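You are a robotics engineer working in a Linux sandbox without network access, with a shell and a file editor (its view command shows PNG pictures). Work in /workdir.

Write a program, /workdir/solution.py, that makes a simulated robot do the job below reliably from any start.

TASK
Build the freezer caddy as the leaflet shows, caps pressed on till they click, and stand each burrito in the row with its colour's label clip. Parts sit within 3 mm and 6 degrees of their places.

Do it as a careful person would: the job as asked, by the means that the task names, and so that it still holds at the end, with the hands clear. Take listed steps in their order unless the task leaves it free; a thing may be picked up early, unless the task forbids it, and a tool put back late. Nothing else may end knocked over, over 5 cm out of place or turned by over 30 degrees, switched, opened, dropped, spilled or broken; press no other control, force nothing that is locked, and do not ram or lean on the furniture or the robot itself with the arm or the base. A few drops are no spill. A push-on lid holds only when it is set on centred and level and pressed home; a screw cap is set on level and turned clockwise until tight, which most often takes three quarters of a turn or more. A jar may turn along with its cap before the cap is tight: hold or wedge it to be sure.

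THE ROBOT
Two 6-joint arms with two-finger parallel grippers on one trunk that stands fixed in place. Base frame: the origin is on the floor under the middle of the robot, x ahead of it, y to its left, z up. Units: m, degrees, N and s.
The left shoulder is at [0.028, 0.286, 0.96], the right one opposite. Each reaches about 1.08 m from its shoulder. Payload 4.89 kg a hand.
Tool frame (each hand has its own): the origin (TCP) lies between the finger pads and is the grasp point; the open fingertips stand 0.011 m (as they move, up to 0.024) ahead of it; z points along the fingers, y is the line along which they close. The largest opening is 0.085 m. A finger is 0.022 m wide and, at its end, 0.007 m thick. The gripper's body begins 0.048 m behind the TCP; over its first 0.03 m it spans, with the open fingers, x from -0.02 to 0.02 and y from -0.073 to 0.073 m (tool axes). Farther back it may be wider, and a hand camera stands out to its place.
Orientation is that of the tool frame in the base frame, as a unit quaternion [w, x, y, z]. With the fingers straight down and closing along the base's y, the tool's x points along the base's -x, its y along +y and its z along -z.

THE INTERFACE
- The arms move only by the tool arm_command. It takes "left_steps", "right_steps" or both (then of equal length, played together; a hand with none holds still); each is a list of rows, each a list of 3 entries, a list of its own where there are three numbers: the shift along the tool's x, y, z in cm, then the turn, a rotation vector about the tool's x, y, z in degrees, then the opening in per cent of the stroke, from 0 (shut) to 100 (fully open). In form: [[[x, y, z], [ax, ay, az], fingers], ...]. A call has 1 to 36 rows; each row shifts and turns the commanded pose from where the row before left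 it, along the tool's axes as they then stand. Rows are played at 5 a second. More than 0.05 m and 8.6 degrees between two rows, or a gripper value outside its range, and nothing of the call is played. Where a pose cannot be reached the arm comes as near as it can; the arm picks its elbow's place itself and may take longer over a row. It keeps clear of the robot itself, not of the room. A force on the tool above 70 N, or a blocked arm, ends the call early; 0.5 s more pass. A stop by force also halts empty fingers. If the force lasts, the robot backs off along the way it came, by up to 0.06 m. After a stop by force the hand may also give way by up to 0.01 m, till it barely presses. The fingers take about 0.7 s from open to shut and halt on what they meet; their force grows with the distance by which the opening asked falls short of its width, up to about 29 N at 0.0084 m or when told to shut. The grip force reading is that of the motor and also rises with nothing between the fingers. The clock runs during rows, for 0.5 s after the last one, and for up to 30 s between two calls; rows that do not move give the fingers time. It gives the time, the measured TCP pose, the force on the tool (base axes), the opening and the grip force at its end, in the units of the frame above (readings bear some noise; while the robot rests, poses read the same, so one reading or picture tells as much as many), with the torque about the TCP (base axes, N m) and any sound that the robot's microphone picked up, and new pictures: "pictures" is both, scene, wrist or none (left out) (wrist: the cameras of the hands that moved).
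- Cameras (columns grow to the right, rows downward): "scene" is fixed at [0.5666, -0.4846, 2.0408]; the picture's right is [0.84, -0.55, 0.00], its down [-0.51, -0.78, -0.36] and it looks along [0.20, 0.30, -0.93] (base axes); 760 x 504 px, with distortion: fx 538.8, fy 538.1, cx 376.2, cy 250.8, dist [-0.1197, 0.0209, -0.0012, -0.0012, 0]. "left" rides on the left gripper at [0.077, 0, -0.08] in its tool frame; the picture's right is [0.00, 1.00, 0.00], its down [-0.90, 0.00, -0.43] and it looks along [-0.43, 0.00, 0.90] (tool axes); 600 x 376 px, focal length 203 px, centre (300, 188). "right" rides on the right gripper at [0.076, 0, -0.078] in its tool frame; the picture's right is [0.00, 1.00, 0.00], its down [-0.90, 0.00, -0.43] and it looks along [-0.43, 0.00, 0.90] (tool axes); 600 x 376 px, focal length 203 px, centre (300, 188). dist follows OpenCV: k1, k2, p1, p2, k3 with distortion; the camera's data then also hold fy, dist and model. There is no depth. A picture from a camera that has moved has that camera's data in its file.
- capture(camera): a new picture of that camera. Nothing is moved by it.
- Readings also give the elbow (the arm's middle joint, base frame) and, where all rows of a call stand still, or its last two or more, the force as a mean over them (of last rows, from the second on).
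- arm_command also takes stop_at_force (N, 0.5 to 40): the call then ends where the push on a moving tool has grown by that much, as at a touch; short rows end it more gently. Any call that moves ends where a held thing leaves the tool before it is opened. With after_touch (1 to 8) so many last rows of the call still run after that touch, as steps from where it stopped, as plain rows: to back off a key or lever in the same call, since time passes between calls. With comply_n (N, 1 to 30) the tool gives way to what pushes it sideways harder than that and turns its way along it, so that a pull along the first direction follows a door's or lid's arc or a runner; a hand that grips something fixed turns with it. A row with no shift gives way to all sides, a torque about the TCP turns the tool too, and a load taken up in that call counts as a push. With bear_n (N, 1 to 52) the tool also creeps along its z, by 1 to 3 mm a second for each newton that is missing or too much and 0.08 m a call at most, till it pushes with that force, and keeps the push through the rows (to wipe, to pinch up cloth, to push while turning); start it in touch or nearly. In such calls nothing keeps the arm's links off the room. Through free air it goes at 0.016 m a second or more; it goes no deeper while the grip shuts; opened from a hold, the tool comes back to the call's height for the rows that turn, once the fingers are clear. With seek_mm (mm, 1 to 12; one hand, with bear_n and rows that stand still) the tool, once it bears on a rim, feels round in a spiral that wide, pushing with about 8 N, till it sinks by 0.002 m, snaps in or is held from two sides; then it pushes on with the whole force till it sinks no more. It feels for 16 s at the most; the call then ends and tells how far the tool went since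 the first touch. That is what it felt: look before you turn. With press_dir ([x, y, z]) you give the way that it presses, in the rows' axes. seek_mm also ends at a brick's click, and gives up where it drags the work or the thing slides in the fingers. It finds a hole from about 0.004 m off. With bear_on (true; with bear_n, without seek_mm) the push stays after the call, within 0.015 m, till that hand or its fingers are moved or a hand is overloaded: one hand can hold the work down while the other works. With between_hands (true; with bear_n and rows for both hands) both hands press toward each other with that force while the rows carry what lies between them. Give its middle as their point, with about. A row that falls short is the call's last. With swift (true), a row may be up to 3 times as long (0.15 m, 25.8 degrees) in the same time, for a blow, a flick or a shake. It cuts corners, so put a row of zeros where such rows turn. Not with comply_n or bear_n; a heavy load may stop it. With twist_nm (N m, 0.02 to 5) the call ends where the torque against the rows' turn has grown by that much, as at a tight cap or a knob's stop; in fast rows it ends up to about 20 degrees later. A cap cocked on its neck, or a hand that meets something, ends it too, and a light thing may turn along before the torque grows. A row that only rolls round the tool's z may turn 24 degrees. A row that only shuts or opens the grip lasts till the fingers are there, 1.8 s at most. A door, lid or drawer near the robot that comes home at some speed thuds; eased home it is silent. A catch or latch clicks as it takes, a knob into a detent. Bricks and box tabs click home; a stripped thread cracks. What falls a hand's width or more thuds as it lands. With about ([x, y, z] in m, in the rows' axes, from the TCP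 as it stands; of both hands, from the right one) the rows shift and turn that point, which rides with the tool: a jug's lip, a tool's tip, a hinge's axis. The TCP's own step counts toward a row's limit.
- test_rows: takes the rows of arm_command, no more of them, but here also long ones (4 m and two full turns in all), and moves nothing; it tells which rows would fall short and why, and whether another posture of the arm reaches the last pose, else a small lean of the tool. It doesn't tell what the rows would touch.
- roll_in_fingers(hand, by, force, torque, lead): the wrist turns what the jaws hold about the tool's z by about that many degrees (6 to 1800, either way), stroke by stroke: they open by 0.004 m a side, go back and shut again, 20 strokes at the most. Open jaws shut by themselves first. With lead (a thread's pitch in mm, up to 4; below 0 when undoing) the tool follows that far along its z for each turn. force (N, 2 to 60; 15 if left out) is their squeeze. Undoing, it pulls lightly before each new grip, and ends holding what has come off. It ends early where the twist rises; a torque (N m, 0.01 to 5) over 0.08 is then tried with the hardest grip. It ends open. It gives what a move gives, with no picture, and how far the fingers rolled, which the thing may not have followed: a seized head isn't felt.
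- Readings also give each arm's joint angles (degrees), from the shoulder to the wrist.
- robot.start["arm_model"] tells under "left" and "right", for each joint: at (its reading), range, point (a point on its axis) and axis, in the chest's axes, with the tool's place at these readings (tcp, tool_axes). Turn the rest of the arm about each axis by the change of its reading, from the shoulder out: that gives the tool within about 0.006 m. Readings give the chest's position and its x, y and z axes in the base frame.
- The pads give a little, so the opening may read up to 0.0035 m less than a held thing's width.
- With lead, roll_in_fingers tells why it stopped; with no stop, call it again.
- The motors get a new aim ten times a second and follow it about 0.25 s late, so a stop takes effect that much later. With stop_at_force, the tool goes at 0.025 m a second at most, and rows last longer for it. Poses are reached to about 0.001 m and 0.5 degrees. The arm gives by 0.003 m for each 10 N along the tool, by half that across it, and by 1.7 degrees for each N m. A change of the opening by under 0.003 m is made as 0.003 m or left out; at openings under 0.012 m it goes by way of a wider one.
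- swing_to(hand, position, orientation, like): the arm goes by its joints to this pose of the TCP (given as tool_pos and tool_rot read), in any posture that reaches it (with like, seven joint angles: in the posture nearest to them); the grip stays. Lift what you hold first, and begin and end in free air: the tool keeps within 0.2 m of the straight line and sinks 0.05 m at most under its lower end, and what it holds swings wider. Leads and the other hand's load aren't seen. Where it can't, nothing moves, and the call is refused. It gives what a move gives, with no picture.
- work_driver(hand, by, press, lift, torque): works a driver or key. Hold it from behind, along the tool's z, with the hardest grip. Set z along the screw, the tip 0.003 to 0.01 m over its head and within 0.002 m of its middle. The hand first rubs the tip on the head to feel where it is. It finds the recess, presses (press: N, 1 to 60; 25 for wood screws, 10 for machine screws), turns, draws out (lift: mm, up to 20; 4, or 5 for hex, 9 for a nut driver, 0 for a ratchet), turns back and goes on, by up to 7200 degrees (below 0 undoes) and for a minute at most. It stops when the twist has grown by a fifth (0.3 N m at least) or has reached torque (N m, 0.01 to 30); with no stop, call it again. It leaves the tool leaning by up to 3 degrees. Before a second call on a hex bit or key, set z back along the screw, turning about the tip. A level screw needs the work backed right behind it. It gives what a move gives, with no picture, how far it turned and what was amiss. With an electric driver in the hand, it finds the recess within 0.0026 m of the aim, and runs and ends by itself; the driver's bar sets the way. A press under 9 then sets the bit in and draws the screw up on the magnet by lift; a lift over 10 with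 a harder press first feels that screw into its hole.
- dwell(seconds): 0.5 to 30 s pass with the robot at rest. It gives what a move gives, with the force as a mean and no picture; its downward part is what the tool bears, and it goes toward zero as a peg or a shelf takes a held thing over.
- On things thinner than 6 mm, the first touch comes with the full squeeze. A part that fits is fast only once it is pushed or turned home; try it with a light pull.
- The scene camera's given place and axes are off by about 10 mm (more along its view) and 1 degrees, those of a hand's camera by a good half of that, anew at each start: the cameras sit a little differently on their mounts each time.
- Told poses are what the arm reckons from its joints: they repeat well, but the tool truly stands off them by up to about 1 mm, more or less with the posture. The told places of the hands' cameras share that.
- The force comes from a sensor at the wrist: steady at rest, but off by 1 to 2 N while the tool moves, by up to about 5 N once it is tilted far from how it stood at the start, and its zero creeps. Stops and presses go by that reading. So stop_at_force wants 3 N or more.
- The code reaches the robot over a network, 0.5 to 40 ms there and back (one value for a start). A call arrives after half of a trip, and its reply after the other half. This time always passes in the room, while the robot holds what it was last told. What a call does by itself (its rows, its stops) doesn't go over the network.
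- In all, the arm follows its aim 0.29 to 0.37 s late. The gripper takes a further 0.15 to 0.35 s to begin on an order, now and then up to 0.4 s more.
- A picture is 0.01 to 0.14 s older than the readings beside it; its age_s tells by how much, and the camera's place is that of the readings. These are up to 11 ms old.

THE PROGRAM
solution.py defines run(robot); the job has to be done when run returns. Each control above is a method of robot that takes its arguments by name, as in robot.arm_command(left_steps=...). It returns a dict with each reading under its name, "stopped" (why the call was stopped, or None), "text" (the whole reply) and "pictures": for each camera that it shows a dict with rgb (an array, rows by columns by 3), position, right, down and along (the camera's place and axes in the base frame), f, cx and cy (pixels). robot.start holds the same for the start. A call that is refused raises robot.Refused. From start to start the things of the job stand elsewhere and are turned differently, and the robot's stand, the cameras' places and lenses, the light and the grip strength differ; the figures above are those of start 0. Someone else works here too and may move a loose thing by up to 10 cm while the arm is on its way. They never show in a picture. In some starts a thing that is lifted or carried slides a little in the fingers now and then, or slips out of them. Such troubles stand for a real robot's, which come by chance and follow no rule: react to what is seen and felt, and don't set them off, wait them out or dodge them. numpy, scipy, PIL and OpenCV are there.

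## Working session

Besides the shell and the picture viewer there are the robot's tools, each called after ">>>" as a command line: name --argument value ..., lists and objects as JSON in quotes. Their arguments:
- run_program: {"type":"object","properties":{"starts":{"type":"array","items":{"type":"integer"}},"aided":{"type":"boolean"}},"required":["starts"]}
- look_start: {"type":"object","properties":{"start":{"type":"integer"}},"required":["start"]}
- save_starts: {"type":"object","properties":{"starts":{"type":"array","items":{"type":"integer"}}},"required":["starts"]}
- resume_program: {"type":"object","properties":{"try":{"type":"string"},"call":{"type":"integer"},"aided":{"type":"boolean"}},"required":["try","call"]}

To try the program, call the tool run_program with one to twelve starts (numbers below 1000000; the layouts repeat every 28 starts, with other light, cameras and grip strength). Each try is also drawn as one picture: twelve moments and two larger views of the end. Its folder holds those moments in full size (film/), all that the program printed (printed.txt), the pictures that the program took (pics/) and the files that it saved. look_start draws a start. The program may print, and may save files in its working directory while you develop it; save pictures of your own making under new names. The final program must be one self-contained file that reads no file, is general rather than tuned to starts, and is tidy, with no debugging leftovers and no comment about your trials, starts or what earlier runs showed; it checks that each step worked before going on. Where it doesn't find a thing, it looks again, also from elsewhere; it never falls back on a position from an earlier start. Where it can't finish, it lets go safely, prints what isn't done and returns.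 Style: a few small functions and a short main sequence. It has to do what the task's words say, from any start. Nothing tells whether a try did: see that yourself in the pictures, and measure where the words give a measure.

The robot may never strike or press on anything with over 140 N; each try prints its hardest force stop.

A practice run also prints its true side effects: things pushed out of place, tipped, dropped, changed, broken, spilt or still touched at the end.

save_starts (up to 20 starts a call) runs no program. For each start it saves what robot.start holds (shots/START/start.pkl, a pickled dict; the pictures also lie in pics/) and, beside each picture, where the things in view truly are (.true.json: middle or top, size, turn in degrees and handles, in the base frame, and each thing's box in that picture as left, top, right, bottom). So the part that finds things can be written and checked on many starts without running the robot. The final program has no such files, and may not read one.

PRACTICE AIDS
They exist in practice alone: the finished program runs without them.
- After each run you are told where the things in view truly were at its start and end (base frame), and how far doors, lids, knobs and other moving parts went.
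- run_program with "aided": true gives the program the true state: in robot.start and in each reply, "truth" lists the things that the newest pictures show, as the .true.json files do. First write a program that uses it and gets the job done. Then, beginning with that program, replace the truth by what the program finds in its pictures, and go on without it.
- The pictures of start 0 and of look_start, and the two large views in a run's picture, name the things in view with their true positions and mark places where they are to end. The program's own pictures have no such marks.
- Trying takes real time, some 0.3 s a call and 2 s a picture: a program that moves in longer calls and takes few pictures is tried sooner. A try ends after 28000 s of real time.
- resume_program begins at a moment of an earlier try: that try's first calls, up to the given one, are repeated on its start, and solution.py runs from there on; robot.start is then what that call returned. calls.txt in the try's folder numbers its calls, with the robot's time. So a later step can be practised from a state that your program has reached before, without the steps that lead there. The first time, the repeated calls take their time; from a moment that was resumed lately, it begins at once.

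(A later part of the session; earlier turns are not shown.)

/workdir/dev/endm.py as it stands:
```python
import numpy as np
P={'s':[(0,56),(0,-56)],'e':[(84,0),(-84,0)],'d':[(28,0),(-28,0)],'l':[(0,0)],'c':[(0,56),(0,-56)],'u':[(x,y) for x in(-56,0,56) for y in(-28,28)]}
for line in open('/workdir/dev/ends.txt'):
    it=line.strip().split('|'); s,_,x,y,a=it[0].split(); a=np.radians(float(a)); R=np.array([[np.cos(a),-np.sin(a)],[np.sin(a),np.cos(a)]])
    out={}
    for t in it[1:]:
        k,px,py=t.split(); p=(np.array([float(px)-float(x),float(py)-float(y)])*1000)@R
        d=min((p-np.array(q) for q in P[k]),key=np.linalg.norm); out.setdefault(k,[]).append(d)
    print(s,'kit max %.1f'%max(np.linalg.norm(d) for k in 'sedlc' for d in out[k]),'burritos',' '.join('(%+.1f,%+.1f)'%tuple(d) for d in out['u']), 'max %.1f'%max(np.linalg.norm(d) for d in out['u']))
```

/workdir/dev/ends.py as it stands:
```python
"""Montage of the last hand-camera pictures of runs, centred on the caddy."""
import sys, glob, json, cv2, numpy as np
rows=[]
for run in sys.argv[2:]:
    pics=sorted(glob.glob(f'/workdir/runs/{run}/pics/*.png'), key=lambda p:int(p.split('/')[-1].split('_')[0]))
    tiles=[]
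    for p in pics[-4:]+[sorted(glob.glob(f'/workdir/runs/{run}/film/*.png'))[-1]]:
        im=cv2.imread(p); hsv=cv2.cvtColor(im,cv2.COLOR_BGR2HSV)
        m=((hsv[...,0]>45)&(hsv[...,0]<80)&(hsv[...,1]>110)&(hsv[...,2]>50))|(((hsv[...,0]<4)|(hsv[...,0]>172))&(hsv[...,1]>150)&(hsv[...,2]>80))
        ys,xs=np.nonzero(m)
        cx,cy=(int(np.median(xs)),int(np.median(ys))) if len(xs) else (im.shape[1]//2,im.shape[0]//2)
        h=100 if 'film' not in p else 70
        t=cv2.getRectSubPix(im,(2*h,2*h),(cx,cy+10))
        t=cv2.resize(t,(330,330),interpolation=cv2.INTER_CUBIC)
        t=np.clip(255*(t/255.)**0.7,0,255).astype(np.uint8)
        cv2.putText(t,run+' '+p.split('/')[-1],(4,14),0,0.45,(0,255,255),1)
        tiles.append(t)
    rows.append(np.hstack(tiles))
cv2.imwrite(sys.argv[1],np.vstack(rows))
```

>>> run_program --starts '[221,223,227,231,235]'

```text
start 221: the program ran to its end; ended at 1283 s after 498 calls; force stops 0; side effects: none; picture: runs/049_start221/film.png
truly, at the start (base frame, m): caddy base middle [0.846, -0.061, 0.951], turned -72.0 degrees; side panel middle [0.758, 0.147, 0.948], turned -72.0 degrees; end panel middle [0.663, 0.117, 0.948], turned -72.0 degrees; short divider middle [0.848, -0.297, 0.948], turned -72.0 degrees; side panel middle [0.806, 0.162, 0.948], turned -72.0 degrees; end panel middle [0.71, 0.132, 0.948], turned -72.0 degrees; short divider middle [0.896, -0.281, 0.948], turned -72.0 degrees; long divider middle [0.943, -0.266, 0.948], turned -72.0 degrees; label clip middle [0.746, -0.283, 0.927], turned 63.0 degrees; frozen burrito middle [0.62, 0.258, 0.931], turned 16.0 degrees; frozen burrito middle [0.681, 0.301, 0.931], turned 19.0 degrees; frozen burrito middle [0.846, 0.331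, 0.931], turned 57.0 degrees; label clip middle [0.716, -0.144, 0.927], turned 138.0 degrees; frozen burrito middle [0.853, -0.482, 0.931], turned 10.0 degrees; frozen burrito middle [0.923, -0.451, 0.931], turned -161.0 degrees; frozen burrito middle [1.057, -0.387, 0.931], turned -161.0 degrees
truly, at the end (base frame, m): caddy base middle [0.846, -0.06, 0.951], turned -73.0 degrees; side panel middle [0.9, -0.044, 0.952], turned -73.0 degrees; end panel middle [0.821, 0.02, 0.952], turned -163.0 degrees; short divider middle [0.838, -0.033, 0.952], turned 17.0 degrees; side panel middle [0.793, -0.077, 0.952], turned -73.0 degrees; end panel middle [0.871, -0.141, 0.952], turned -163.0 degrees; short divider middle [0.854, -0.087, 0.952], turned 17.0 degrees; long divider middle [0.845, -0.06, 0.952], turned 107.0 degrees; label clip middle [0.793, -0.078, 0.983], turned -72.0 degrees; frozen burrito middle [0.837, -0.122, 0.977], turned 2.0 degrees; frozen burrito middle [0.819, -0.068, 0.977], turned -27.0 degrees; frozen burrito middle [0.801, -0.016, 0.977], turned -87.0 degrees; label clip middle [0.901, -0.045, 0.983], turned 107.0 degrees; frozen burrito middle [0.872, -0.052, 0.977], turned 61.0 degrees; frozen burrito middle [0.857, 0.003, 0.977], turned 16.0 degrees; frozen burrito middle [0.89, -0.105, 0.977], turned 61.0 degrees

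start 223: the program ran to its end; ended at 1428 s after 554 calls; force stops 0; side effects: none; picture: runs/049_start223/film.png
truly, at the start (base frame, m): caddy base middle [0.81, 0.045, 0.951], turned -72.0 degrees; side panel middle [0.723, 0.253, 0.948], turned -72.0 degrees; end panel middle [0.627, 0.223, 0.948], turned -72.0 degrees; short divider middle [0.813, -0.191, 0.948], turned -72.0 degrees; side panel middle [0.77, 0.268, 0.948], turned -72.0 degrees; end panel middle [0.675, 0.238, 0.948], turned -72.0 degrees; short divider middle [0.86, -0.175, 0.948], turned -72.0 degrees; long divider middle [0.908, -0.16, 0.948], turned -72.0 degrees; label clip middle [0.682, -0.1, 0.927], turned -140.0 degrees; frozen burrito middle [0.573, 0.384, 0.931], turned 14.0 degrees; frozen burrito middle [0.646, 0.407, 0.931], turned 19.0 degrees; frozen burrito middle [0.795, 0.439, 0.931], turned 48.0 degrees; label clip middle [0.974, -0.103, 0.927], turned 157.0 degrees; frozen burrito middle [0.817, -0.377, 0.931], turned 7.0 degrees; frozen burrito middle [0.887, -0.345, 0.931], turned -161.0 degrees; frozen burrito middle [1.094, -0.287, 0.931], turned 176.0 degrees
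truly, at the end (base frame, m): caddy base middle [0.809, 0.045, 0.951], turned -72.0 degrees; side panel middle [0.862, 0.062, 0.952], turned -72.0 degrees; end panel middle [0.835, -0.035, 0.952], turned -162.0 degrees; short divider middle [0.8, 0.071, 0.952], turned 18.0 degrees; side panel middle [0.756, 0.027, 0.952], turned -72.0 degrees; end panel middle [0.783, 0.125, 0.952], turned 18.0 degrees; short divider middle [0.818, 0.018, 0.952], turned 18.0 degrees; long divider middle [0.809, 0.044, 0.952], turned -72.0 degrees; label clip middle [0.755, 0.026, 0.983], turned -72.0 degrees; frozen burrito middle [0.8, -0.018, 0.977], turned 18.0 degrees; frozen burrito middle [0.782, 0.036, 0.977], turned -27.0 degrees; frozen burrito middle [0.766, 0.089, 0.977], turned -42.0 degrees; label clip middle [0.863, 0.061, 0.983], turned 108.0 degrees; frozen burrito middle [0.819, 0.107, 0.977], turned 33.0 degrees; frozen burrito middle [0.834, 0.054, 0.977], turned 65.0 degrees; frozen burrito middle [0.851, 0.001, 0.977], turned 63.0 degrees

start 227: the program ran to its end; ended at 1406 s after 533 calls; force stops 0; side effects: none; picture: runs/049_start227/film.png
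truly, at the start (base frame, m): caddy base middle [0.775, 0.08, 0.951], turned -72.0 degrees; side panel middle [0.687, 0.288, 0.948], turned -72.0 degrees; end panel middle [0.592, 0.258, 0.948], turned -72.0 degrees; short divider middle [0.777, -0.155, 0.948], turned -72.0 degrees; side panel middle [0.735, 0.304, 0.948], turned -72.0 degrees; end panel middle [0.64, 0.273, 0.948], turned -72.0 degrees; short divider middle [0.825, -0.14, 0.948], turned -72.0 degrees; long divider middle [0.872, -0.125, 0.948], turned -72.0 degrees; label clip middle [0.665, -0.061, 0.927], turned -144.0 degrees; frozen burrito middle [0.543, 0.403, 0.931], turned 18.0 degrees; frozen burrito middle [0.611, 0.442, 0.931], turned 19.0 degrees; frozen burrito middle [0.746, 0.484, 0.931], turned 3.0 degrees; label clip middle [0.979, -0.184, 0.927], turned -133.0 degrees; frozen burrito middle [0.781, -0.346, 0.931], turned 11.0 degrees; frozen burrito middle [0.852, -0.31, 0.931], turned -161.0 degrees; frozen burrito middle [1.044, -0.239, 0.931], turned -179.0 degrees
truly, at the end (base frame, m): caddy base middle [0.775, 0.08, 0.951], turned -72.0 degrees; side panel middle [0.829, 0.097, 0.952], turned -72.0 degrees; end panel middle [0.801, 0.0, 0.952], turned -162.0 degrees; short divider middle [0.767, 0.107, 0.952], turned 18.0 degrees; side panel middle [0.721, 0.063, 0.952], turned -72.0 degrees; end panel middle [0.75, 0.16, 0.952], turned 18.0 degrees; short divider middle [0.784, 0.054, 0.952], turned 18.0 degrees; long divider middle [0.775, 0.081, 0.952], turned -72.0 degrees; label clip middle [0.721, 0.063, 0.983], turned -72.0 degrees; frozen burrito middle [0.749, 0.072, 0.977], turned -28.0 degrees; frozen burrito middle [0.73, 0.125, 0.977], turned -42.0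 degrees; frozen burrito middle [0.766, 0.018, 0.977], turned 17.0 degrees; label clip middle [0.829, 0.096, 0.983], turned 108.0 degrees; frozen burrito middle [0.784, 0.141, 0.977], turned 33.0 degrees; frozen burrito middle [0.803, 0.089, 0.977], turned 49.0 degrees; frozen burrito middle [0.819, 0.035, 0.977], turned -27.0 degrees

start 231: the program ran to its end; ended at 1284 s after 498 calls; force stops 0; side effects: none; picture: runs/049_start231/film.png
truly, at the start (base frame, m): caddy base middle [0.81, 0.045, 0.951], turned -72.0 degrees; side panel middle [0.723, 0.253, 0.948], turned -72.0 degrees; end panel middle [0.627, 0.223, 0.948], turned -72.0 degrees; short divider middle [0.813, -0.191, 0.948], turned -72.0 degrees; side panel middle [0.77, 0.268, 0.948], turned -72.0 degrees; end panel middle [0.675, 0.238, 0.948], turned -72.0 degrees; short divider middle [0.86, -0.175, 0.948], turned -72.0 degrees; long divider middle [0.908, -0.16, 0.948], turned -72.0 degrees; label clip middle [0.696, -0.136, 0.927], turned -24.0 degrees; frozen burrito middle [0.573, 0.384, 0.931], turned 14.0 degrees; frozen burrito middle [0.646, 0.407, 0.931], turned 19.0 degrees; frozen burrito middle [0.82, 0.449, 0.931], turned 8.0 degrees; label clip middle [0.746, -0.292, 0.927], turned -98.0 degrees; frozen burrito middle [0.815, -0.368, 0.931], turned 13.0 degrees; frozen burrito middle [0.887, -0.345, 0.931], turned -161.0 degrees; frozen burrito middle [1.028, -0.296, 0.931], turned -133.0 degrees
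truly, at the end (base frame, m): caddy base middle [0.81, 0.045, 0.951], turned -73.0 degrees; side panel middle [0.863, 0.063, 0.952], turned -73.0 degrees; end panel middle [0.835, -0.035, 0.952], turned -162.0 degrees; short divider middle [0.802, 0.072, 0.952], turned 18.0 degrees; side panel middle [0.756, 0.029, 0.952], turned -73.0 degrees; end panel middle [0.784, 0.125, 0.952], turned 17.0 degrees; short divider middle [0.818, 0.019, 0.952], turned 18.0 degrees; long divider middle [0.81, 0.045, 0.952], turned -72.0 degrees; label clip middle [0.756, 0.028, 0.983], turned -73.0 degrees; frozen burrito middle [0.8, -0.016, 0.977], turned 17.0 degrees; frozen burrito middle [0.767, 0.09, 0.977], turned -42.0 degrees; frozen burrito middle [0.782, 0.037, 0.977], turned -27.0 degrees; label clip middle [0.864, 0.061, 0.983], turned 107.0 degrees; frozen burrito middle [0.82, 0.107, 0.977], turned 18.0 degrees; frozen burrito middle [0.837, 0.054, 0.977], turned 63.0 degrees; frozen burrito middle [0.854, 0.001, 0.977], turned 64.0 degrees

start 235: the program ran to its end; ended at 1564 s after 605 calls; force stops 0; side effects: none; picture: runs/049_start235/film.png
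truly, at the start (base frame, m): caddy base middle [0.846, -0.061, 0.951], turned -72.0 degrees; side panel middle [0.758, 0.147, 0.948], turned -72.0 degrees; end panel middle [0.663, 0.117, 0.948], turned -72.0 degrees; short divider middle [0.848, -0.297, 0.948], turned -72.0 degrees; side panel middle [0.806, 0.162, 0.948], turned -72.0 degrees; end panel middle [0.71, 0.132, 0.948], turned -72.0 degrees; short divider middle [0.896, -0.281, 0.948], turned -72.0 degrees; long divider middle [0.943, -0.266, 0.948], turned -72.0 degrees; label clip middle [0.712, -0.225, 0.927], turned -52.0 degrees; frozen burrito middle [0.609, 0.278, 0.931], turned 14.0 degrees; frozen burrito middle [0.869, 0.299, 0.931], turned 57.0 degrees; frozen burrito middle [0.739, 0.357, 0.931], turned 27.0 degrees; label clip middle [0.802, -0.215, 0.927], turned 172.0 degrees; frozen burrito middle [0.85, -0.474, 0.931], turned 13.0 degrees; frozen burrito middle [0.935, -0.461, 0.931], turned -158.0 degrees; frozen burrito middle [1.141, -0.379, 0.931], turned -125.0 degrees
truly, at the end (base frame, m): caddy base middle [0.845, -0.061, 0.951], turned -72.0 degrees; side panel middle [0.899, -0.043, 0.952], turned -72.0 degrees; end panel middle [0.82, 0.019, 0.952], turned -162.0 degrees; short divider middle [0.837, -0.034, 0.952], turned 18.0 degrees; side panel middle [0.791, -0.078, 0.952], turned -72.0 degrees; end panel middle [0.872, -0.141, 0.952], turned -162.0 degrees; short divider middle [0.855, -0.088, 0.952], turned 18.0 degrees; long divider middle [0.846, -0.061, 0.952], turned 108.0 degrees; label clip middle [0.791, -0.078, 0.983], turned -72.0 degrees; frozen burrito middle [0.837, -0.124, 0.977], turned -72.0 degrees; frozen burrito middle [0.801, -0.018, 0.977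], turned -87.0 degrees; frozen burrito middle [0.818, -0.07, 0.977], turned -27.0 degrees; label clip middle [0.899, -0.044, 0.983], turned 108.0 degrees; frozen burrito middle [0.873, -0.053, 0.977], turned -26.0 degrees; frozen burrito middle [0.853, 0.0, 0.977], turned 18.0 degrees; frozen burrito middle [0.891, -0.106, 0.977], turned 90.0 degrees
```

```bash
cd /workdir && cat >> dev/ends.txt <<'E'
221 b 0.846 -0.06 -73|s 0.9 -0.044|e 0.821 0.02|d 0.838 -0.033|s 0.793 -0.077|e 0.871 -0.141|d 0.854 -0.087|l 0.845 -0.06|c 0.793 -0.078|u 0.837 -0.122|u 0.819 -0.068|u 0.801 -0.016|c 0.901 -0.045|u 0.872 -0.052|u 0.857 0.003|u 0.89 -0.105
223 b 0.809 0.045 -72|s 0.862 0.062|e 0.835 -0.035|d 0.8 0.071|s 0.756 0.027|e 0.783 0.125|d 0.818 0.018|l 0.809 0.044|c 0.755 0.026|u 0.8 -0.018|u 0.782 0.036|u 0.766 0.089|c 0.863 0.061|u 0.819 0.107|u 0.834 0.054|u 0.851 0.001
227 b 0.775 0.08 -72|s 0.829 0.097|e 0.801 0.0|d 0.767 0.107|s 0.721 0.063|e 0.75 0.16|d 0.784 0.054|l 0.775 0.081|c 0.721 0.063|u 0.749 0.072|u 0.73 0.125|u 0.766 0.018|c 0.829 0.096|u 0.784 0.141|u 0.803 0.089|u 0.819 0.035
231 b 0.81 0.045 -72.6|s 0.863 0.063|e 0.835 -0.035|d 0.802 0.072|s 0.756 0.029|e 0.784 0.125|d 0.818 0.019|l 0.81 0.045|c 0.756 0.028|u 0.8 -0.016|u 0.767 0.09|u 0.782 0.037|c 0.864 0.061|u 0.82 0.107|u 0.837 0.054|u 0.854 0.001
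235 b 0.845 -0.061 -72|s 0.899 -0.043|e 0.82 0.019|d 0.837 -0.034|s 0.791 -0.078|e 0.872 -0.141|d 0.855 -0.088|l 0.846 -0.061|c 0.791 -0.078|u 0.837 -0.124|u 0.801 -0.018|u 0.818 -0.07|c 0.899 -0.044|u 0.873 -0.053|u 0.853 0.0|u 0.891 -0.106
E
python dev/endm.py; wc -c runs/049_*/printed.txt runs/048_*/printed.txt; python dev/ends.py v/out.png 049_start221 049_start223 049_start227 049_start231 049_start235
```

```text
200 kit max 1.8 burritos (+1.2,-0.8) (-0.1,-0.7) (+0.9,+0.7) (-2.1,+3.5) (+0.4,-0.8) (-0.2,-2.0) max 4.1
202 kit max 1.0 burritos (+1.8,+0.4) (-0.4,+0.8) (-2.4,+2.2) (+0.1,+0.7) (+0.1,+1.4) (+0.7,+0.9) max 3.2
210 kit max 1.5 burritos (+0.2,+0.3) (+2.5,-0.9) (+0.5,+0.5) (+0.4,+1.6) (+0.4,-0.8) (+0.7,-2.3) max 2.6
213 kit max 1.0 burritos (+0.2,+0.3) (+0.2,-1.2) (+0.2,-0.5) (+1.7,-0.9) (-0.2,+0.5) (-0.6,+0.2) max 1.9
216 kit max 1.0 burritos (+0.5,+0.5) (+0.6,-0.2) (-0.1,+2.5) (+0.1,+0.7) (-0.5,-0.5) (-1.5,+0.6) max 2.5
221 kit max 2.0 burritos (+0.7,+1.3) (-0.2,-0.2) (+0.8,-2.2) (-0.0,-0.8) (-1.0,+0.9) (-0.1,+0.9) max 2.3
223 kit max 1.8 burritos (+1.1,-0.0) (+0.2,-0.5) (+0.9,+0.7) (+0.1,+0.7) (-0.8,-1.4) (-1.2,-1.7) max 2.0
227 kit max 1.5 burritos (-0.4,+0.8) (-0.7,-0.9) (+0.2,+0.3) (+0.8,-0.6) (+0.1,+1.4) (+0.4,-0.1) max 1.4
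231 kit max 1.3 burritos (-0.8,+0.2) (+0.2,+0.4) (-0.7,-1.1) (-0.2,+0.1) (-0.5,+0.5) (-0.9,+0.8) max 1.3
235 kit max 1.4 burritos (+1.4,+0.9) (+1.5,-0.6) (+0.2,-0.5) (+1.0,+1.1) (+0.5,-1.5) (+1.0,+1.8) max 2.1
0 runs/049_start221/printed.txt
0 runs/049_start223/printed.txt
0 runs/049_start227/printed.txt
0 runs/049_start231/printed.txt
0 runs/049_start235/printed.txt
0 runs/048_start200/printed.txt
0 runs/048_start202/printed.txt
0 runs/048_start210/printed.txt
0 runs/048_start213/printed.txt
0 runs/048_start216/printed.txt
0 total
```

View /workdir/v/out.png

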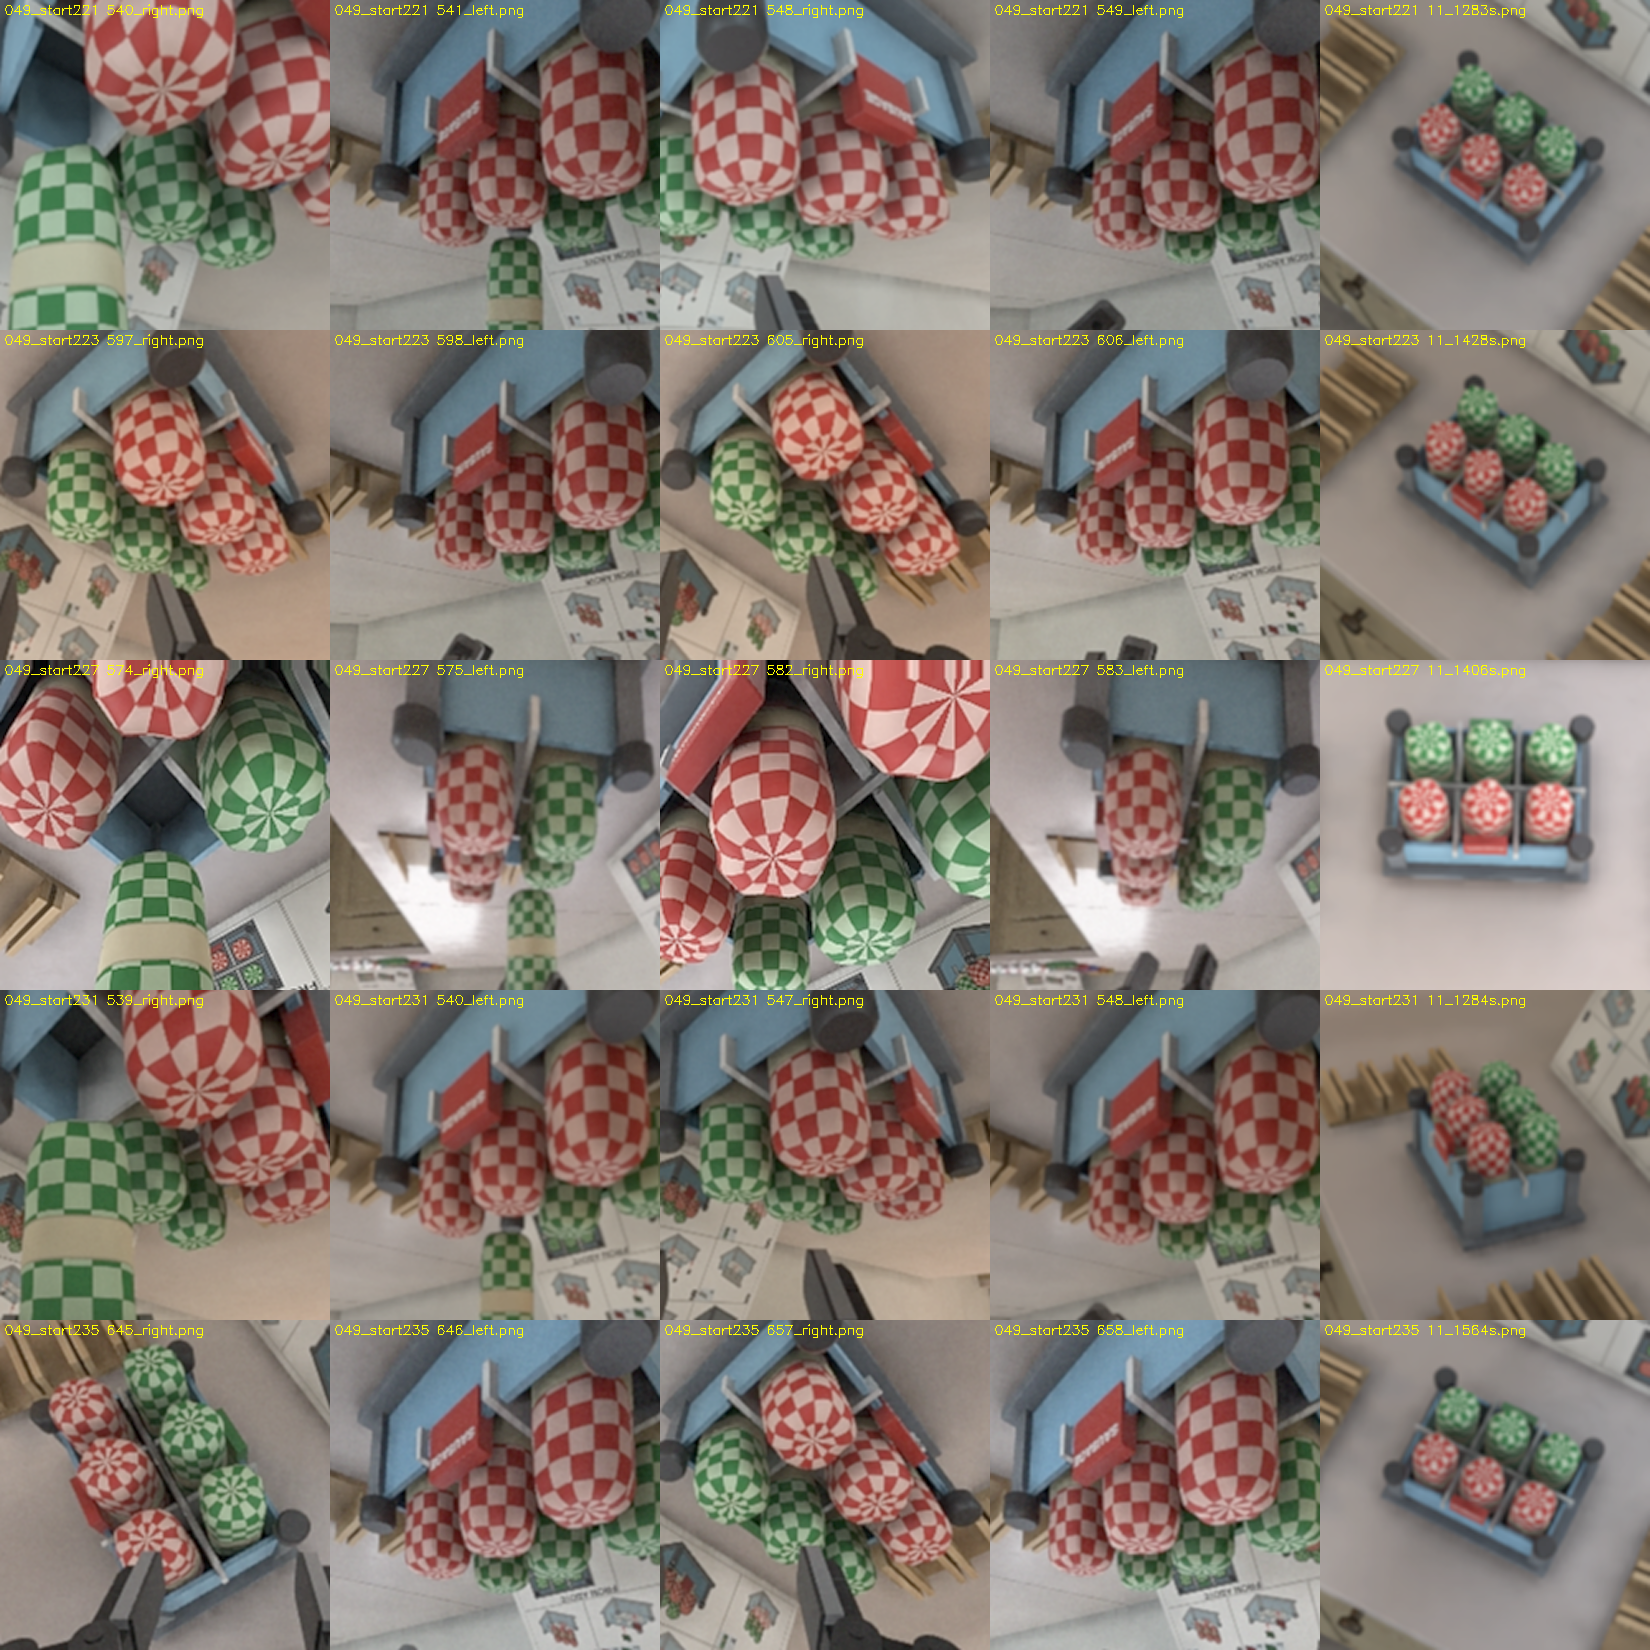

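>>> run_program --starts '[240,244,246,250,257]'

```text
start 240: the program ran to its end; ended at 1389 s after 526 calls; force stops 0; side effects: none; picture: runs/050_start240/film.png
truly, at the start (base frame, m): caddy base middle [0.846, -0.061, 0.951], turned -72.0 degrees; side panel middle [0.758, 0.147, 0.948], turned -72.0 degrees; end panel middle [0.663, 0.117, 0.948], turned -72.0 degrees; short divider middle [0.848, -0.297, 0.948], turned -72.0 degrees; side panel middle [0.806, 0.162, 0.948], turned -72.0 degrees; end panel middle [0.71, 0.132, 0.948], turned -72.0 degrees; short divider middle [0.896, -0.281, 0.948], turned -72.0 degrees; long divider middle [0.943, -0.266, 0.948], turned -72.0 degrees; label clip middle [0.978, -0.19, 0.927], turned -126.0 degrees; frozen burrito middle [0.609, 0.283, 0.931], turned 25.0 degrees; frozen burrito middle [0.681, 0.301, 0.931], turned 19.0 degrees; frozen burrito middle [0.852, 0.377, 0.931], turned 21.0 degrees; label clip middle [0.785, -0.211, 0.927], turned -47.0 degrees; frozen burrito middle [0.85, -0.474, 0.931], turned 13.0 degrees; frozen burrito middle [0.923, -0.451, 0.931], turned -161.0 degrees; frozen burrito middle [1.061, -0.371, 0.931], turned -170.0 degrees
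truly, at the end (base frame, m): caddy base middle [0.843, -0.06, 0.951], turned -73.0 degrees; side panel middle [0.897, -0.043, 0.952], turned -73.0 degrees; end panel middle [0.818, 0.02, 0.952], turned -162.0 degrees; short divider middle [0.835, -0.033, 0.952], turned 17.0 degrees; side panel middle [0.789, -0.077, 0.952], turned -73.0 degrees; end panel middle [0.869, -0.141, 0.952], turned -162.0 degrees; short divider middle [0.852, -0.087, 0.952], turned 17.0 degrees; long divider middle [0.843, -0.06, 0.952], turned 107.0 degrees; label clip middle [0.79, -0.078, 0.983], turned 108.0 degrees; frozen burrito middle [0.817, -0.069, 0.977], turned -28.0 degrees; frozen burrito middle [0.834, -0.122, 0.977], turned 18.0 degrees; frozen burrito middle [0.801, -0.017, 0.977], turned -43.0 degrees; label clip middle [0.897, -0.044, 0.983], turned 108.0 degrees; frozen burrito middle [0.87, -0.052, 0.977], turned 49.0 degrees; frozen burrito middle [0.852, 0.002, 0.977], turned 17.0 degrees; frozen burrito middle [0.885, -0.105, 0.977], turned -28.0 degrees

start 244: the program ran to its end; ended at 1529 s after 551 calls; force stops 0; side effects: none; picture: runs/050_start244/film.png
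truly, at the start (base frame, m): caddy base middle [0.775, 0.151, 0.951], turned -72.0 degrees; side panel middle [0.687, 0.359, 0.948], turned -72.0 degrees; end panel middle [0.592, 0.329, 0.948], turned -72.0 degrees; short divider middle [0.777, -0.085, 0.948], turned -72.0 degrees; side panel middle [0.735, 0.374, 0.948], turned -72.0 degrees; end panel middle [0.64, 0.344, 0.948], turned -72.0 degrees; short divider middle [0.825, -0.069, 0.948], turned -72.0 degrees; long divider middle [0.872, -0.054, 0.948], turned -72.0 degrees; label clip middle [0.678, -0.036, 0.927], turned -74.0 degrees; frozen burrito middle [0.538, 0.49, 0.931], turned 14.0 degrees; frozen burrito middle [0.611, 0.513, 0.931], turned 19.0 degrees; frozen burrito middle [0.815, 0.583, 0.931], turned 1.0 degrees; label clip middle [0.987, -0.064, 0.927], turned 169.0 degrees; frozen burrito middle [0.78, -0.262, 0.931], turned 13.0 degrees; frozen burrito middle [0.852, -0.239, 0.931], turned -161.0 degrees; frozen burrito middle [0.963, -0.197, 0.931], turned -163.0 degrees
truly, at the end (base frame, m): caddy base middle [0.775, 0.151, 0.951], turned -72.0 degrees; side panel middle [0.828, 0.168, 0.952], turned -72.0 degrees; end panel middle [0.8, 0.07, 0.952], turned 18.0 degrees; short divider middle [0.766, 0.177, 0.952], turned 18.0 degrees; side panel middle [0.721, 0.134, 0.952], turned -72.0 degrees; end panel middle [0.749, 0.231, 0.952], turned 18.0 degrees; short divider middle [0.783, 0.124, 0.952], turned 18.0 degrees; long divider middle [0.775, 0.15, 0.952], turned -72.0 degrees; label clip middle [0.721, 0.133, 0.983], turned -72.0 degrees; frozen burrito middle [0.749, 0.141, 0.977], turned -28.0 degrees; frozen burrito middle [0.729, 0.195, 0.977], turned -28.0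 degrees; frozen burrito middle [0.765, 0.09, 0.977], turned 18.0 degrees; label clip middle [0.828, 0.167, 0.983], turned 108.0 degrees; frozen burrito middle [0.785, 0.213, 0.977], turned 34.0 degrees; frozen burrito middle [0.802, 0.16, 0.977], turned 62.0 degrees; frozen burrito middle [0.817, 0.107, 0.977], turned 62.0 degrees

start 246: the program ran to its end; ended at 2061 s after 660 calls; force stops 0; side effects: none; picture: runs/050_start246/film.png
truly, at the start (base frame, m): caddy base middle [0.81, 0.045, 0.951], turned -72.0 degrees; side panel middle [0.723, 0.253, 0.948], turned -72.0 degrees; end panel middle [0.627, 0.222, 0.948], turned -72.0 degrees; short divider middle [0.813, -0.191, 0.948], turned -72.0 degrees; side panel middle [0.77, 0.268, 0.948], turned -72.0 degrees; end panel middle [0.675, 0.238, 0.948], turned -72.0 degrees; short divider middle [0.86, -0.175, 0.948], turned -72.0 degrees; long divider middle [0.908, -0.16, 0.948], turned -72.0 degrees; label clip middle [0.932, -0.087, 0.915], turned -59.0 degrees; frozen burrito middle [0.574, 0.384, 0.931], turned 14.0 degrees; frozen burrito middle [0.646, 0.407, 0.931], turned 19.0 degrees; frozen burrito middle [0.808, 0.474, 0.931], turned 14.0 degrees; label clip middle [0.75, -0.234, 0.935], turned 99.0 degrees; frozen burrito middle [0.815, -0.368, 0.931], turned 13.0 degrees; frozen burrito middle [0.887, -0.345, 0.931], turned -161.0 degrees; frozen burrito middle [1.093, -0.286, 0.931], turned -143.0 degrees
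truly, at the end (base frame, m): caddy base middle [0.807, 0.045, 0.951], turned -72.0 degrees; side panel middle [0.861, 0.063, 0.952], turned -72.0 degrees; end panel middle [0.834, -0.035, 0.952], turned -162.0 degrees; short divider middle [0.799, 0.071, 0.952], turned 18.0 degrees; side panel middle [0.754, 0.028, 0.952], turned -72.0 degrees; end panel middle [0.781, 0.125, 0.952], turned 18.0 degrees; short divider middle [0.816, 0.019, 0.952], turned 18.0 degrees; long divider middle [0.808, 0.045, 0.952], turned -71.0 degrees; label clip middle [0.836, -0.09, 0.915], turned -66.0 degrees; frozen burrito middle [0.574, 0.384, 0.931], turned 14.0 degrees; frozen burrito middle [0.646, 0.407, 0.931], turned 19.0 degrees; frozen burrito middle [0.808, 0.474, 0.931], turned 14.0 degrees; label clip middle [0.75, -0.234, 0.935], turned 99.0 degrees; frozen burrito middle [0.815, -0.368, 0.931], turned 13.0 degrees; frozen burrito middle [0.887, -0.345, 0.931], turned -161.0 degrees; frozen burrito middle [1.093, -0.286, 0.931], turned -143.0 degrees
Stopped, as the red clip was not grasped. Not in place: red clip, green clip, red burrito, red burrito, red burrito, green burrito, green burrito, green burrito.

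start 250: the program ran to its end; ended at 1778 s after 628 calls; force stops 0; side effects: none; picture: runs/050_start250/film.png
truly, at the start (base frame, m): caddy base middle [0.775, 0.08, 0.951], turned -72.0 degrees; side panel middle [0.687, 0.288, 0.948], turned -72.0 degrees; end panel middle [0.592, 0.258, 0.948], turned -72.0 degrees; short divider middle [0.777, -0.155, 0.948], turned -72.0 degrees; side panel middle [0.735, 0.304, 0.948], turned -72.0 degrees; end panel middle [0.64, 0.273, 0.948], turned -72.0 degrees; short divider middle [0.825, -0.14, 0.948], turned -72.0 degrees; long divider middle [0.872, -0.125, 0.948], turned -72.0 degrees; label clip middle [0.968, -0.104, 0.927], turned 158.0 degrees; frozen burrito middle [0.547, 0.405, 0.931], turned 13.0 degrees; frozen burrito middle [0.611, 0.442, 0.931], turned 19.0 degrees; frozen burrito middle [0.827, 0.448, 0.931], turned 38.0 degrees; label clip middle [0.694, -0.112, 0.927], turned -72.0 degrees; frozen burrito middle [0.782, -0.335, 0.931], turned 15.0 degrees; frozen burrito middle [0.864, -0.322, 0.931], turned -152.0 degrees; frozen burrito middle [1.014, -0.262, 0.931], turned -146.0 degrees
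truly, at the end (base frame, m): caddy base middle [0.775, 0.079, 0.951], turned -72.0 degrees; side panel middle [0.829, 0.097, 0.952], turned -72.0 degrees; end panel middle [0.801, -0.001, 0.952], turned -162.0 degrees; short divider middle [0.767, 0.105, 0.952], turned 18.0 degrees; side panel middle [0.722, 0.061, 0.952], turned -72.0 degrees; end panel middle [0.75, 0.159, 0.952], turned 18.0 degrees; short divider middle [0.784, 0.052, 0.952], turned 18.0 degrees; long divider middle [0.776, 0.079, 0.952], turned -72.0 degrees; label clip middle [0.721, 0.061, 0.983], turned -72.0 degrees; frozen burrito middle [0.748, 0.07, 0.977], turned -27.0 degrees; frozen burrito middle [0.766, 0.017, 0.977], turned 18.0 degrees; frozen burrito middle [0.731, 0.124, 0.977], turned -42.0 degrees; label clip middle [0.829, 0.096, 0.983], turned -72.0 degrees; frozen burrito middle [0.784, 0.14, 0.977], turned 33.0 degrees; frozen burrito middle [0.819, 0.036, 0.977], turned 46.0 degrees; frozen burrito middle [0.801, 0.089, 0.977], turned 59.0 degrees

start 257: the program ran to its end; ended at 1666 s after 604 calls; force stops 0; side effects: none; picture: runs/050_start257/film.png
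truly, at the start (base frame, m): caddy base middle [0.81, -0.026, 0.951], turned -72.0 degrees; side panel middle [0.723, 0.182, 0.948], turned -72.0 degrees; end panel middle [0.627, 0.152, 0.948], turned -72.0 degrees; short divider middle [0.813, -0.261, 0.948], turned -72.0 degrees; side panel middle [0.77, 0.198, 0.948], turned -72.0 degrees; end panel middle [0.675, 0.167, 0.948], turned -72.0 degrees; short divider middle [0.86, -0.246, 0.948], turned -72.0 degrees; long divider middle [0.908, -0.231, 0.948], turned -72.0 degrees; label clip middle [0.721, -0.305, 0.927], turned 128.0 degrees; frozen burrito middle [0.573, 0.313, 0.931], turned 14.0 degrees; frozen burrito middle [0.646, 0.336, 0.931], turned 19.0 degrees; frozen burrito middle [0.829, 0.293, 0.931], turned 58.0 degrees; label clip middle [0.883, -0.516, 0.927], turned 168.0 degrees; frozen burrito middle [0.815, -0.439, 0.931], turned 13.0 degrees; frozen burrito middle [0.887, -0.416, 0.931], turned -161.0 degrees; frozen burrito middle [0.973, -0.374, 0.931], turned 165.0 degrees
truly, at the end (base frame, m): caddy base middle [0.809, -0.027, 0.951], turned -73.0 degrees; side panel middle [0.862, -0.01, 0.952], turned -73.0 degrees; end panel middle [0.834, -0.107, 0.952], turned -163.0 degrees; short divider middle [0.801, 0.0, 0.952], turned 18.0 degrees; side panel middle [0.755, -0.044, 0.952], turned -73.0 degrees; end panel middle [0.785, 0.054, 0.952], turned 17.0 degrees; short divider middle [0.817, -0.053, 0.952], turned 18.0 degrees; long divider middle [0.809, -0.026, 0.952], turned 107.0 degrees; label clip middle [0.755, -0.043, 0.983], turned -73.0 degrees; frozen burrito middle [0.799, -0.088, 0.977], turned 16.0 degrees; frozen burrito middle [0.783, -0.035, 0.977], turned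 -27.0 degrees; frozen burrito middle [0.765, 0.023, 0.977], turned -73.0 degrees; label clip middle [0.863, -0.011, 0.983], turned 107.0 degrees; frozen burrito middle [0.819, 0.033, 0.977], turned 17.0 degrees; frozen burrito middle [0.835, -0.02, 0.977], turned 62.0 degrees; frozen burrito middle [0.852, -0.072, 0.977], turned -28.0 degrees
```

```bash
cd /workdir && ls runs/048_start202 && head -5 runs/048_start202/calls.txt | cut -c1-400 && for r in runs/048_* runs/049_* runs/050_*; do echo $r $(wc -l < $r/calls.txt) slip $(grep -ciE 'left the tool|slip|leaves' $r/calls.txt) thud $(grep -ci thud $r/calls.txt) click $(grep -ci click $r/calls.txt); done
```

```text
calls.txt
film
film.png
pics
printed.txt
solution.py
1 2.6 s arm_command
2 6.0 s arm_command
3 6.0 s capture
4 12.3 s arm_command
5 18.7 s arm_command
runs/048_start200 510 slip 0 thud 0 click 0
runs/048_start202 642 slip 0 thud 0 click 0
runs/048_start210 508 slip 0 thud 0 click 0
runs/048_start213 502 slip 0 thud 0 click 0
runs/048_start216 478 slip 0 thud 0 click 0
runs/049_start221 498 slip 0 thud 0 click 0
runs/049_start223 554 slip 0 thud 0 click 0
runs/049_start227 533 slip 0 thud 0 click 0
runs/049_start231 498 slip 0 thud 0 click 0
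runs/049_start235 605 slip 0 thud 0 click 0
runs/050_start240 526 slip 0 thud 0 click 0
runs/050_start244 551 slip 0 thud 0 click 0
runs/050_start246 660 slip 0 thud 0 click 0
runs/050_start250 628 slip 0 thud 0 click 0
runs/050_start257 604 slip 0 thud 0 click 0
```

View /workdir/runs/050_start246/film.png

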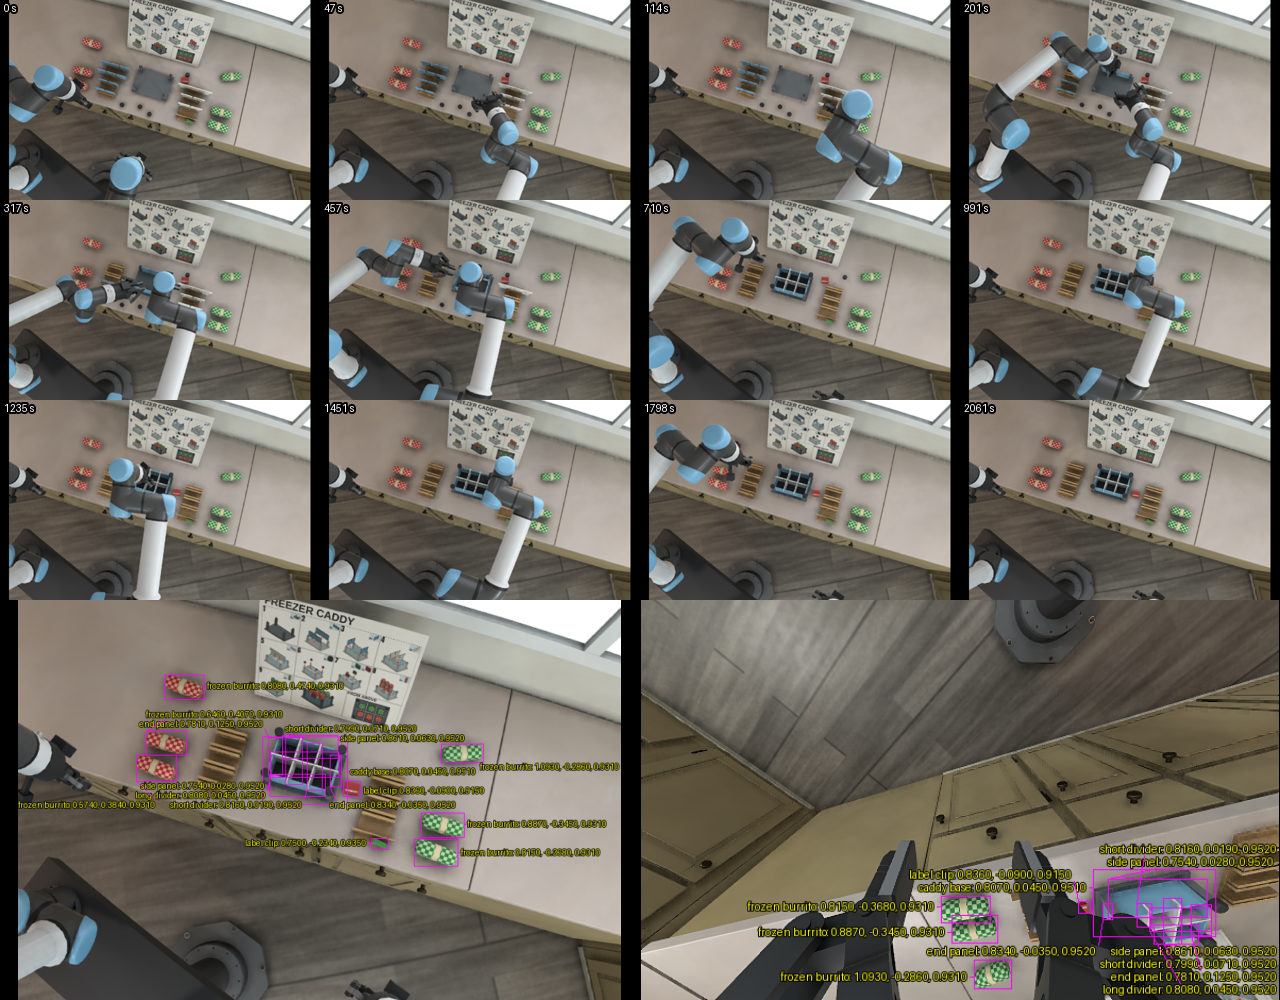

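```bash
cd /workdir && wc -l src/*.py && grep -n "^def \|^class \|    def " src/[e-h]_*.py | cut -c1-150; ls runs/050_start246/pics/*.png | tail -150 | xargs -n1 basename | tr '\n' ' '
```

```text
  106 src/a_geometry.py
  219 src/b_shapes.py
  162 src/c_arm.py
  308 src/d_vision.py
  220 src/e_plan.py
  108 src/f_bench.py
  154 src/g_survey.py
  442 src/h_handle.py
 1719 total
src/e_plan.py:12:def total_cost(holds):
src/e_plan.py:16:def carried(hold, motion):
src/e_plan.py:21:def headroom(shape, pose, obstacles, margin):
src/e_plan.py:27:def room(arm, tool, gap, obstacles):
src/e_plan.py:33:def stances(shape, pose, arm, grasp, lift, drops=(0,), skews=(0,), steep=True):
src/e_plan.py:50:def roomy(holds, obstacles):
src/e_plan.py:68:def pickups(part, arms, obstacles, skews=(0,), stride=1):
src/e_plan.py:81:def feasible(takes, obstacles):
src/e_plan.py:86:def direct(shape, takes, goal, obstacles, drops=(0,)):
src/e_plan.py:101:def meeting(shape, grasps, places, obstacles):
src/e_plan.py:120:def relay(shape, takes, goal, arms, places, obstacles):
src/e_plan.py:136:def strokes(part, pose, site):
src/e_plan.py:150:def slides(part, site, obstacles):
src/e_plan.py:171:def on_tiptoe(orientation):
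src/e_plan.py:178:def presses(part, spot, arms, obstacles):
src/e_plan.py:189:def passes(arm, tool, obstacles):
src/e_plan.py:195:def handy(shape, pose, arms, obstacles):
src/e_plan.py:202:def haul(part, site, arms, obstacles):
src/e_plan.py:217:def claim(arm, tools, gap, shape, poses):
src/f_bench.py:5:class Bench:
src/f_bench.py:8:    def __init__(self, robot):
src/f_bench.py:14:    def other(self, arm):
src/f_bench.py:17:    def held_by(self, holder):
src/f_bench.py:20:    def loose(self, shape):
src/f_bench.py:23:    def loose_parts(self):
src/f_bench.py:26:    def loads(self):
src/f_bench.py:29:    def built(self):
src/f_bench.py:33:    def filled(self, goal):
src/f_bench.py:36:    def missing(self):
src/f_bench.py:39:    def free_slots(self, places=SLOTS):
src/f_bench.py:44:    def without(self, *things):
src/f_bench.py:47:    def margin(self, arm, tool, more=()):
src/f_bench.py:53:    def travel(self, arm, goal):
src/f_bench.py:59:            def free(pose):
src/f_bench.py:67:    def routes(self, arm, goal, free):
src/f_bench.py:77:    def tracks(self, start, end, load):
src/f_bench.py:79:        def cost(track):
src/f_bench.py:88:    def stand_by(self, arm):
src/f_bench.py:93:    def look(self, arm):
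src/f_bench.py:98:    def tour(self, arm, stops, centre=(0, 0, 0)):
src/g_survey.py:12:def refit(views, thing, others, reaches=(6, 4, 3, 2)):
src/g_survey.py:21:def calibrate(base, arm, views):
src/g_survey.py:29:def find_base(bench):
src/g_survey.py:51:def right_way_up(views, part):
src/g_survey.py:55:    def marked(view, pose):
src/g_survey.py:61:    def support(pose):
src/g_survey.py:67:def levelled(thing):
src/g_survey.py:74:def candidates(bench, views, shape, earlier):
src/g_survey.py:84:def possible(bench, thing):
src/g_survey.py:91:def search(bench, views, shape, anyhow, doubted):
src/g_survey.py:110:def update(bench, views, anyhow=False, doubted=()):
src/g_survey.py:123:def reconsider(bench, views, thing, match, starts, play):
src/g_survey.py:133:def relocate(bench, views):
src/g_survey.py:142:def look_round(bench, stops, side=0, centre=(0, 0, 0)):
src/g_survey.py:148:def survey(bench):
src/h_handle.py:5:def check_reach(arm, *poses):
src/h_handle.py:10:def follow_part(bench, hold, part):
src/h_handle.py:22:def approach(bench, hold, part):
src/h_handle.py:35:def close_in(bench, hold, part):
src/h_handle.py:56:def take(bench, hold, part):
src/h_handle.py:63:def post_lookout(bench, hold):
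src/h_handle.py:77:def inspect(bench, arm, part, tight, starts, loose):
src/h_handle.py:96:def find_in_hand(bench, arm, part):
src/h_handle.py:104:def rock(arm, part):
src/h_handle.py:112:def lower(arm, part, tool, goal):
src/h_handle.py:121:def let_go(hold, part, local, holder=None):
src/h_handle.py:129:def check_seat(bench, arm, part):
src/h_handle.py:141:def centre(bench, arm, part, goal):
src/h_handle.py:167:def insert(bench, hold, part, goal):
src/h_handle.py:196:def free_spots(bench, part, claimed):
src/h_handle.py:200:    def cost(place):
src/h_handle.py:217:def check_spot(bench, arm, part):
src/h_handle.py:226:def put_down(bench, hold, part):
src/h_handle.py:246:def set_aside(bench, part, goal=None, limit=np.inf, claimed=()):
src/h_handle.py:253:    def onward(spot):
src/h_handle.py:256:    def plans():
src/h_handle.py:271:def hand_over(bench, part, goal):
src/h_handle.py:294:def drag(bench, part, plan):
src/h_handle.py:313:def make_room(bench, part):
src/h_handle.py:332:def rearrange(bench, parts, goal):
src/h_handle.py:347:def easiest(bench, parts, goal):
src/h_handle.py:359:def advance(bench, shape, goal):
src/h_handle.py:377:def recover(bench, side):
src/h_handle.py:399:def install(bench, shape, goal):
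src/h_handle.py:419:def withdraw(bench):
src/h_handle.py:434:def run(robot):
285_right.png 291_right.png 292_left.png 299_right.png 300_left.png 303_right.png 305_right.png 312_left.png 314_left.png 316_left.png 319_left.png 321_left.png 323_left.png 326_left.png 330_right.png 332_right.png 334_right.png 337_right.png 340_right.png 342_right.png 344_right.png 350_left.png 352_left.png 354_left.png 359_right.png 362_right.png 364_right.png 366_right.png 368_right.png 373_right.png 374_left.png 380_right.png 381_left.png 388_right.png 393_right.png 395_right.png 403_left.png 405_left.png 407_left.png 411_left.png 413_left.png 415_left.png 417_left.png 421_right.png 423_right.png 425_right.png 428_right.png 431_right.png 433_right.png 435_right.png 437_right.png 439_right.png 449_left.png 451_left.png 453_left.png 456_left.png 458_left.png 460_left.png 462_left.png 466_right.png 468_right.png 471_right.png 473_right.png 475_right.png 477_right.png 479_right.png 481_right.png 483_right.png 486_right.png 496_left.png 498_left.png 500_left.png 503_left.png 505_left.png 507_left.png 509_left.png 514_right.png 516_right.png 518_right.png 521_right.png 524_right.png 526_right.png 528_right.png 531_right.png 533_right.png 545_left.png 547_left.png 549_left.png 552_left.png 554_left.png 556_left.png 558_left.png 562_right.png 565_right.png 567_right.png 570_right.png 572_right.png 574_right.png 576_right.png 578_right.png 580_right.png 583_right.png 593_left.png 595_left.png 597_left.png 599_left.png 601_left.png 603_left.png 605_left.png 609_right.png 611_right.png 613_right.png 615_right.png 617_right.png 620_right.png 622_right.png 624_right.png 626_right.png 635_left.png 637_left.png 639_left.png 642_left.png 645_left.png 647_left.png 649_left.png 653_right.png 655_right.png 657_right.png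 660_right.png 662_right.png 664_right.png 666_right.png 668_right.png 670_right.png 679_left.png 681_left.png 683_left.png 686_left.png 688_left.png 690_left.png 692_left.png 696_right.png 698_right.png 700_right.png 704_right.png 706_right.png 708_right.png 710_right.png 713_right.png 715_right.png 
```

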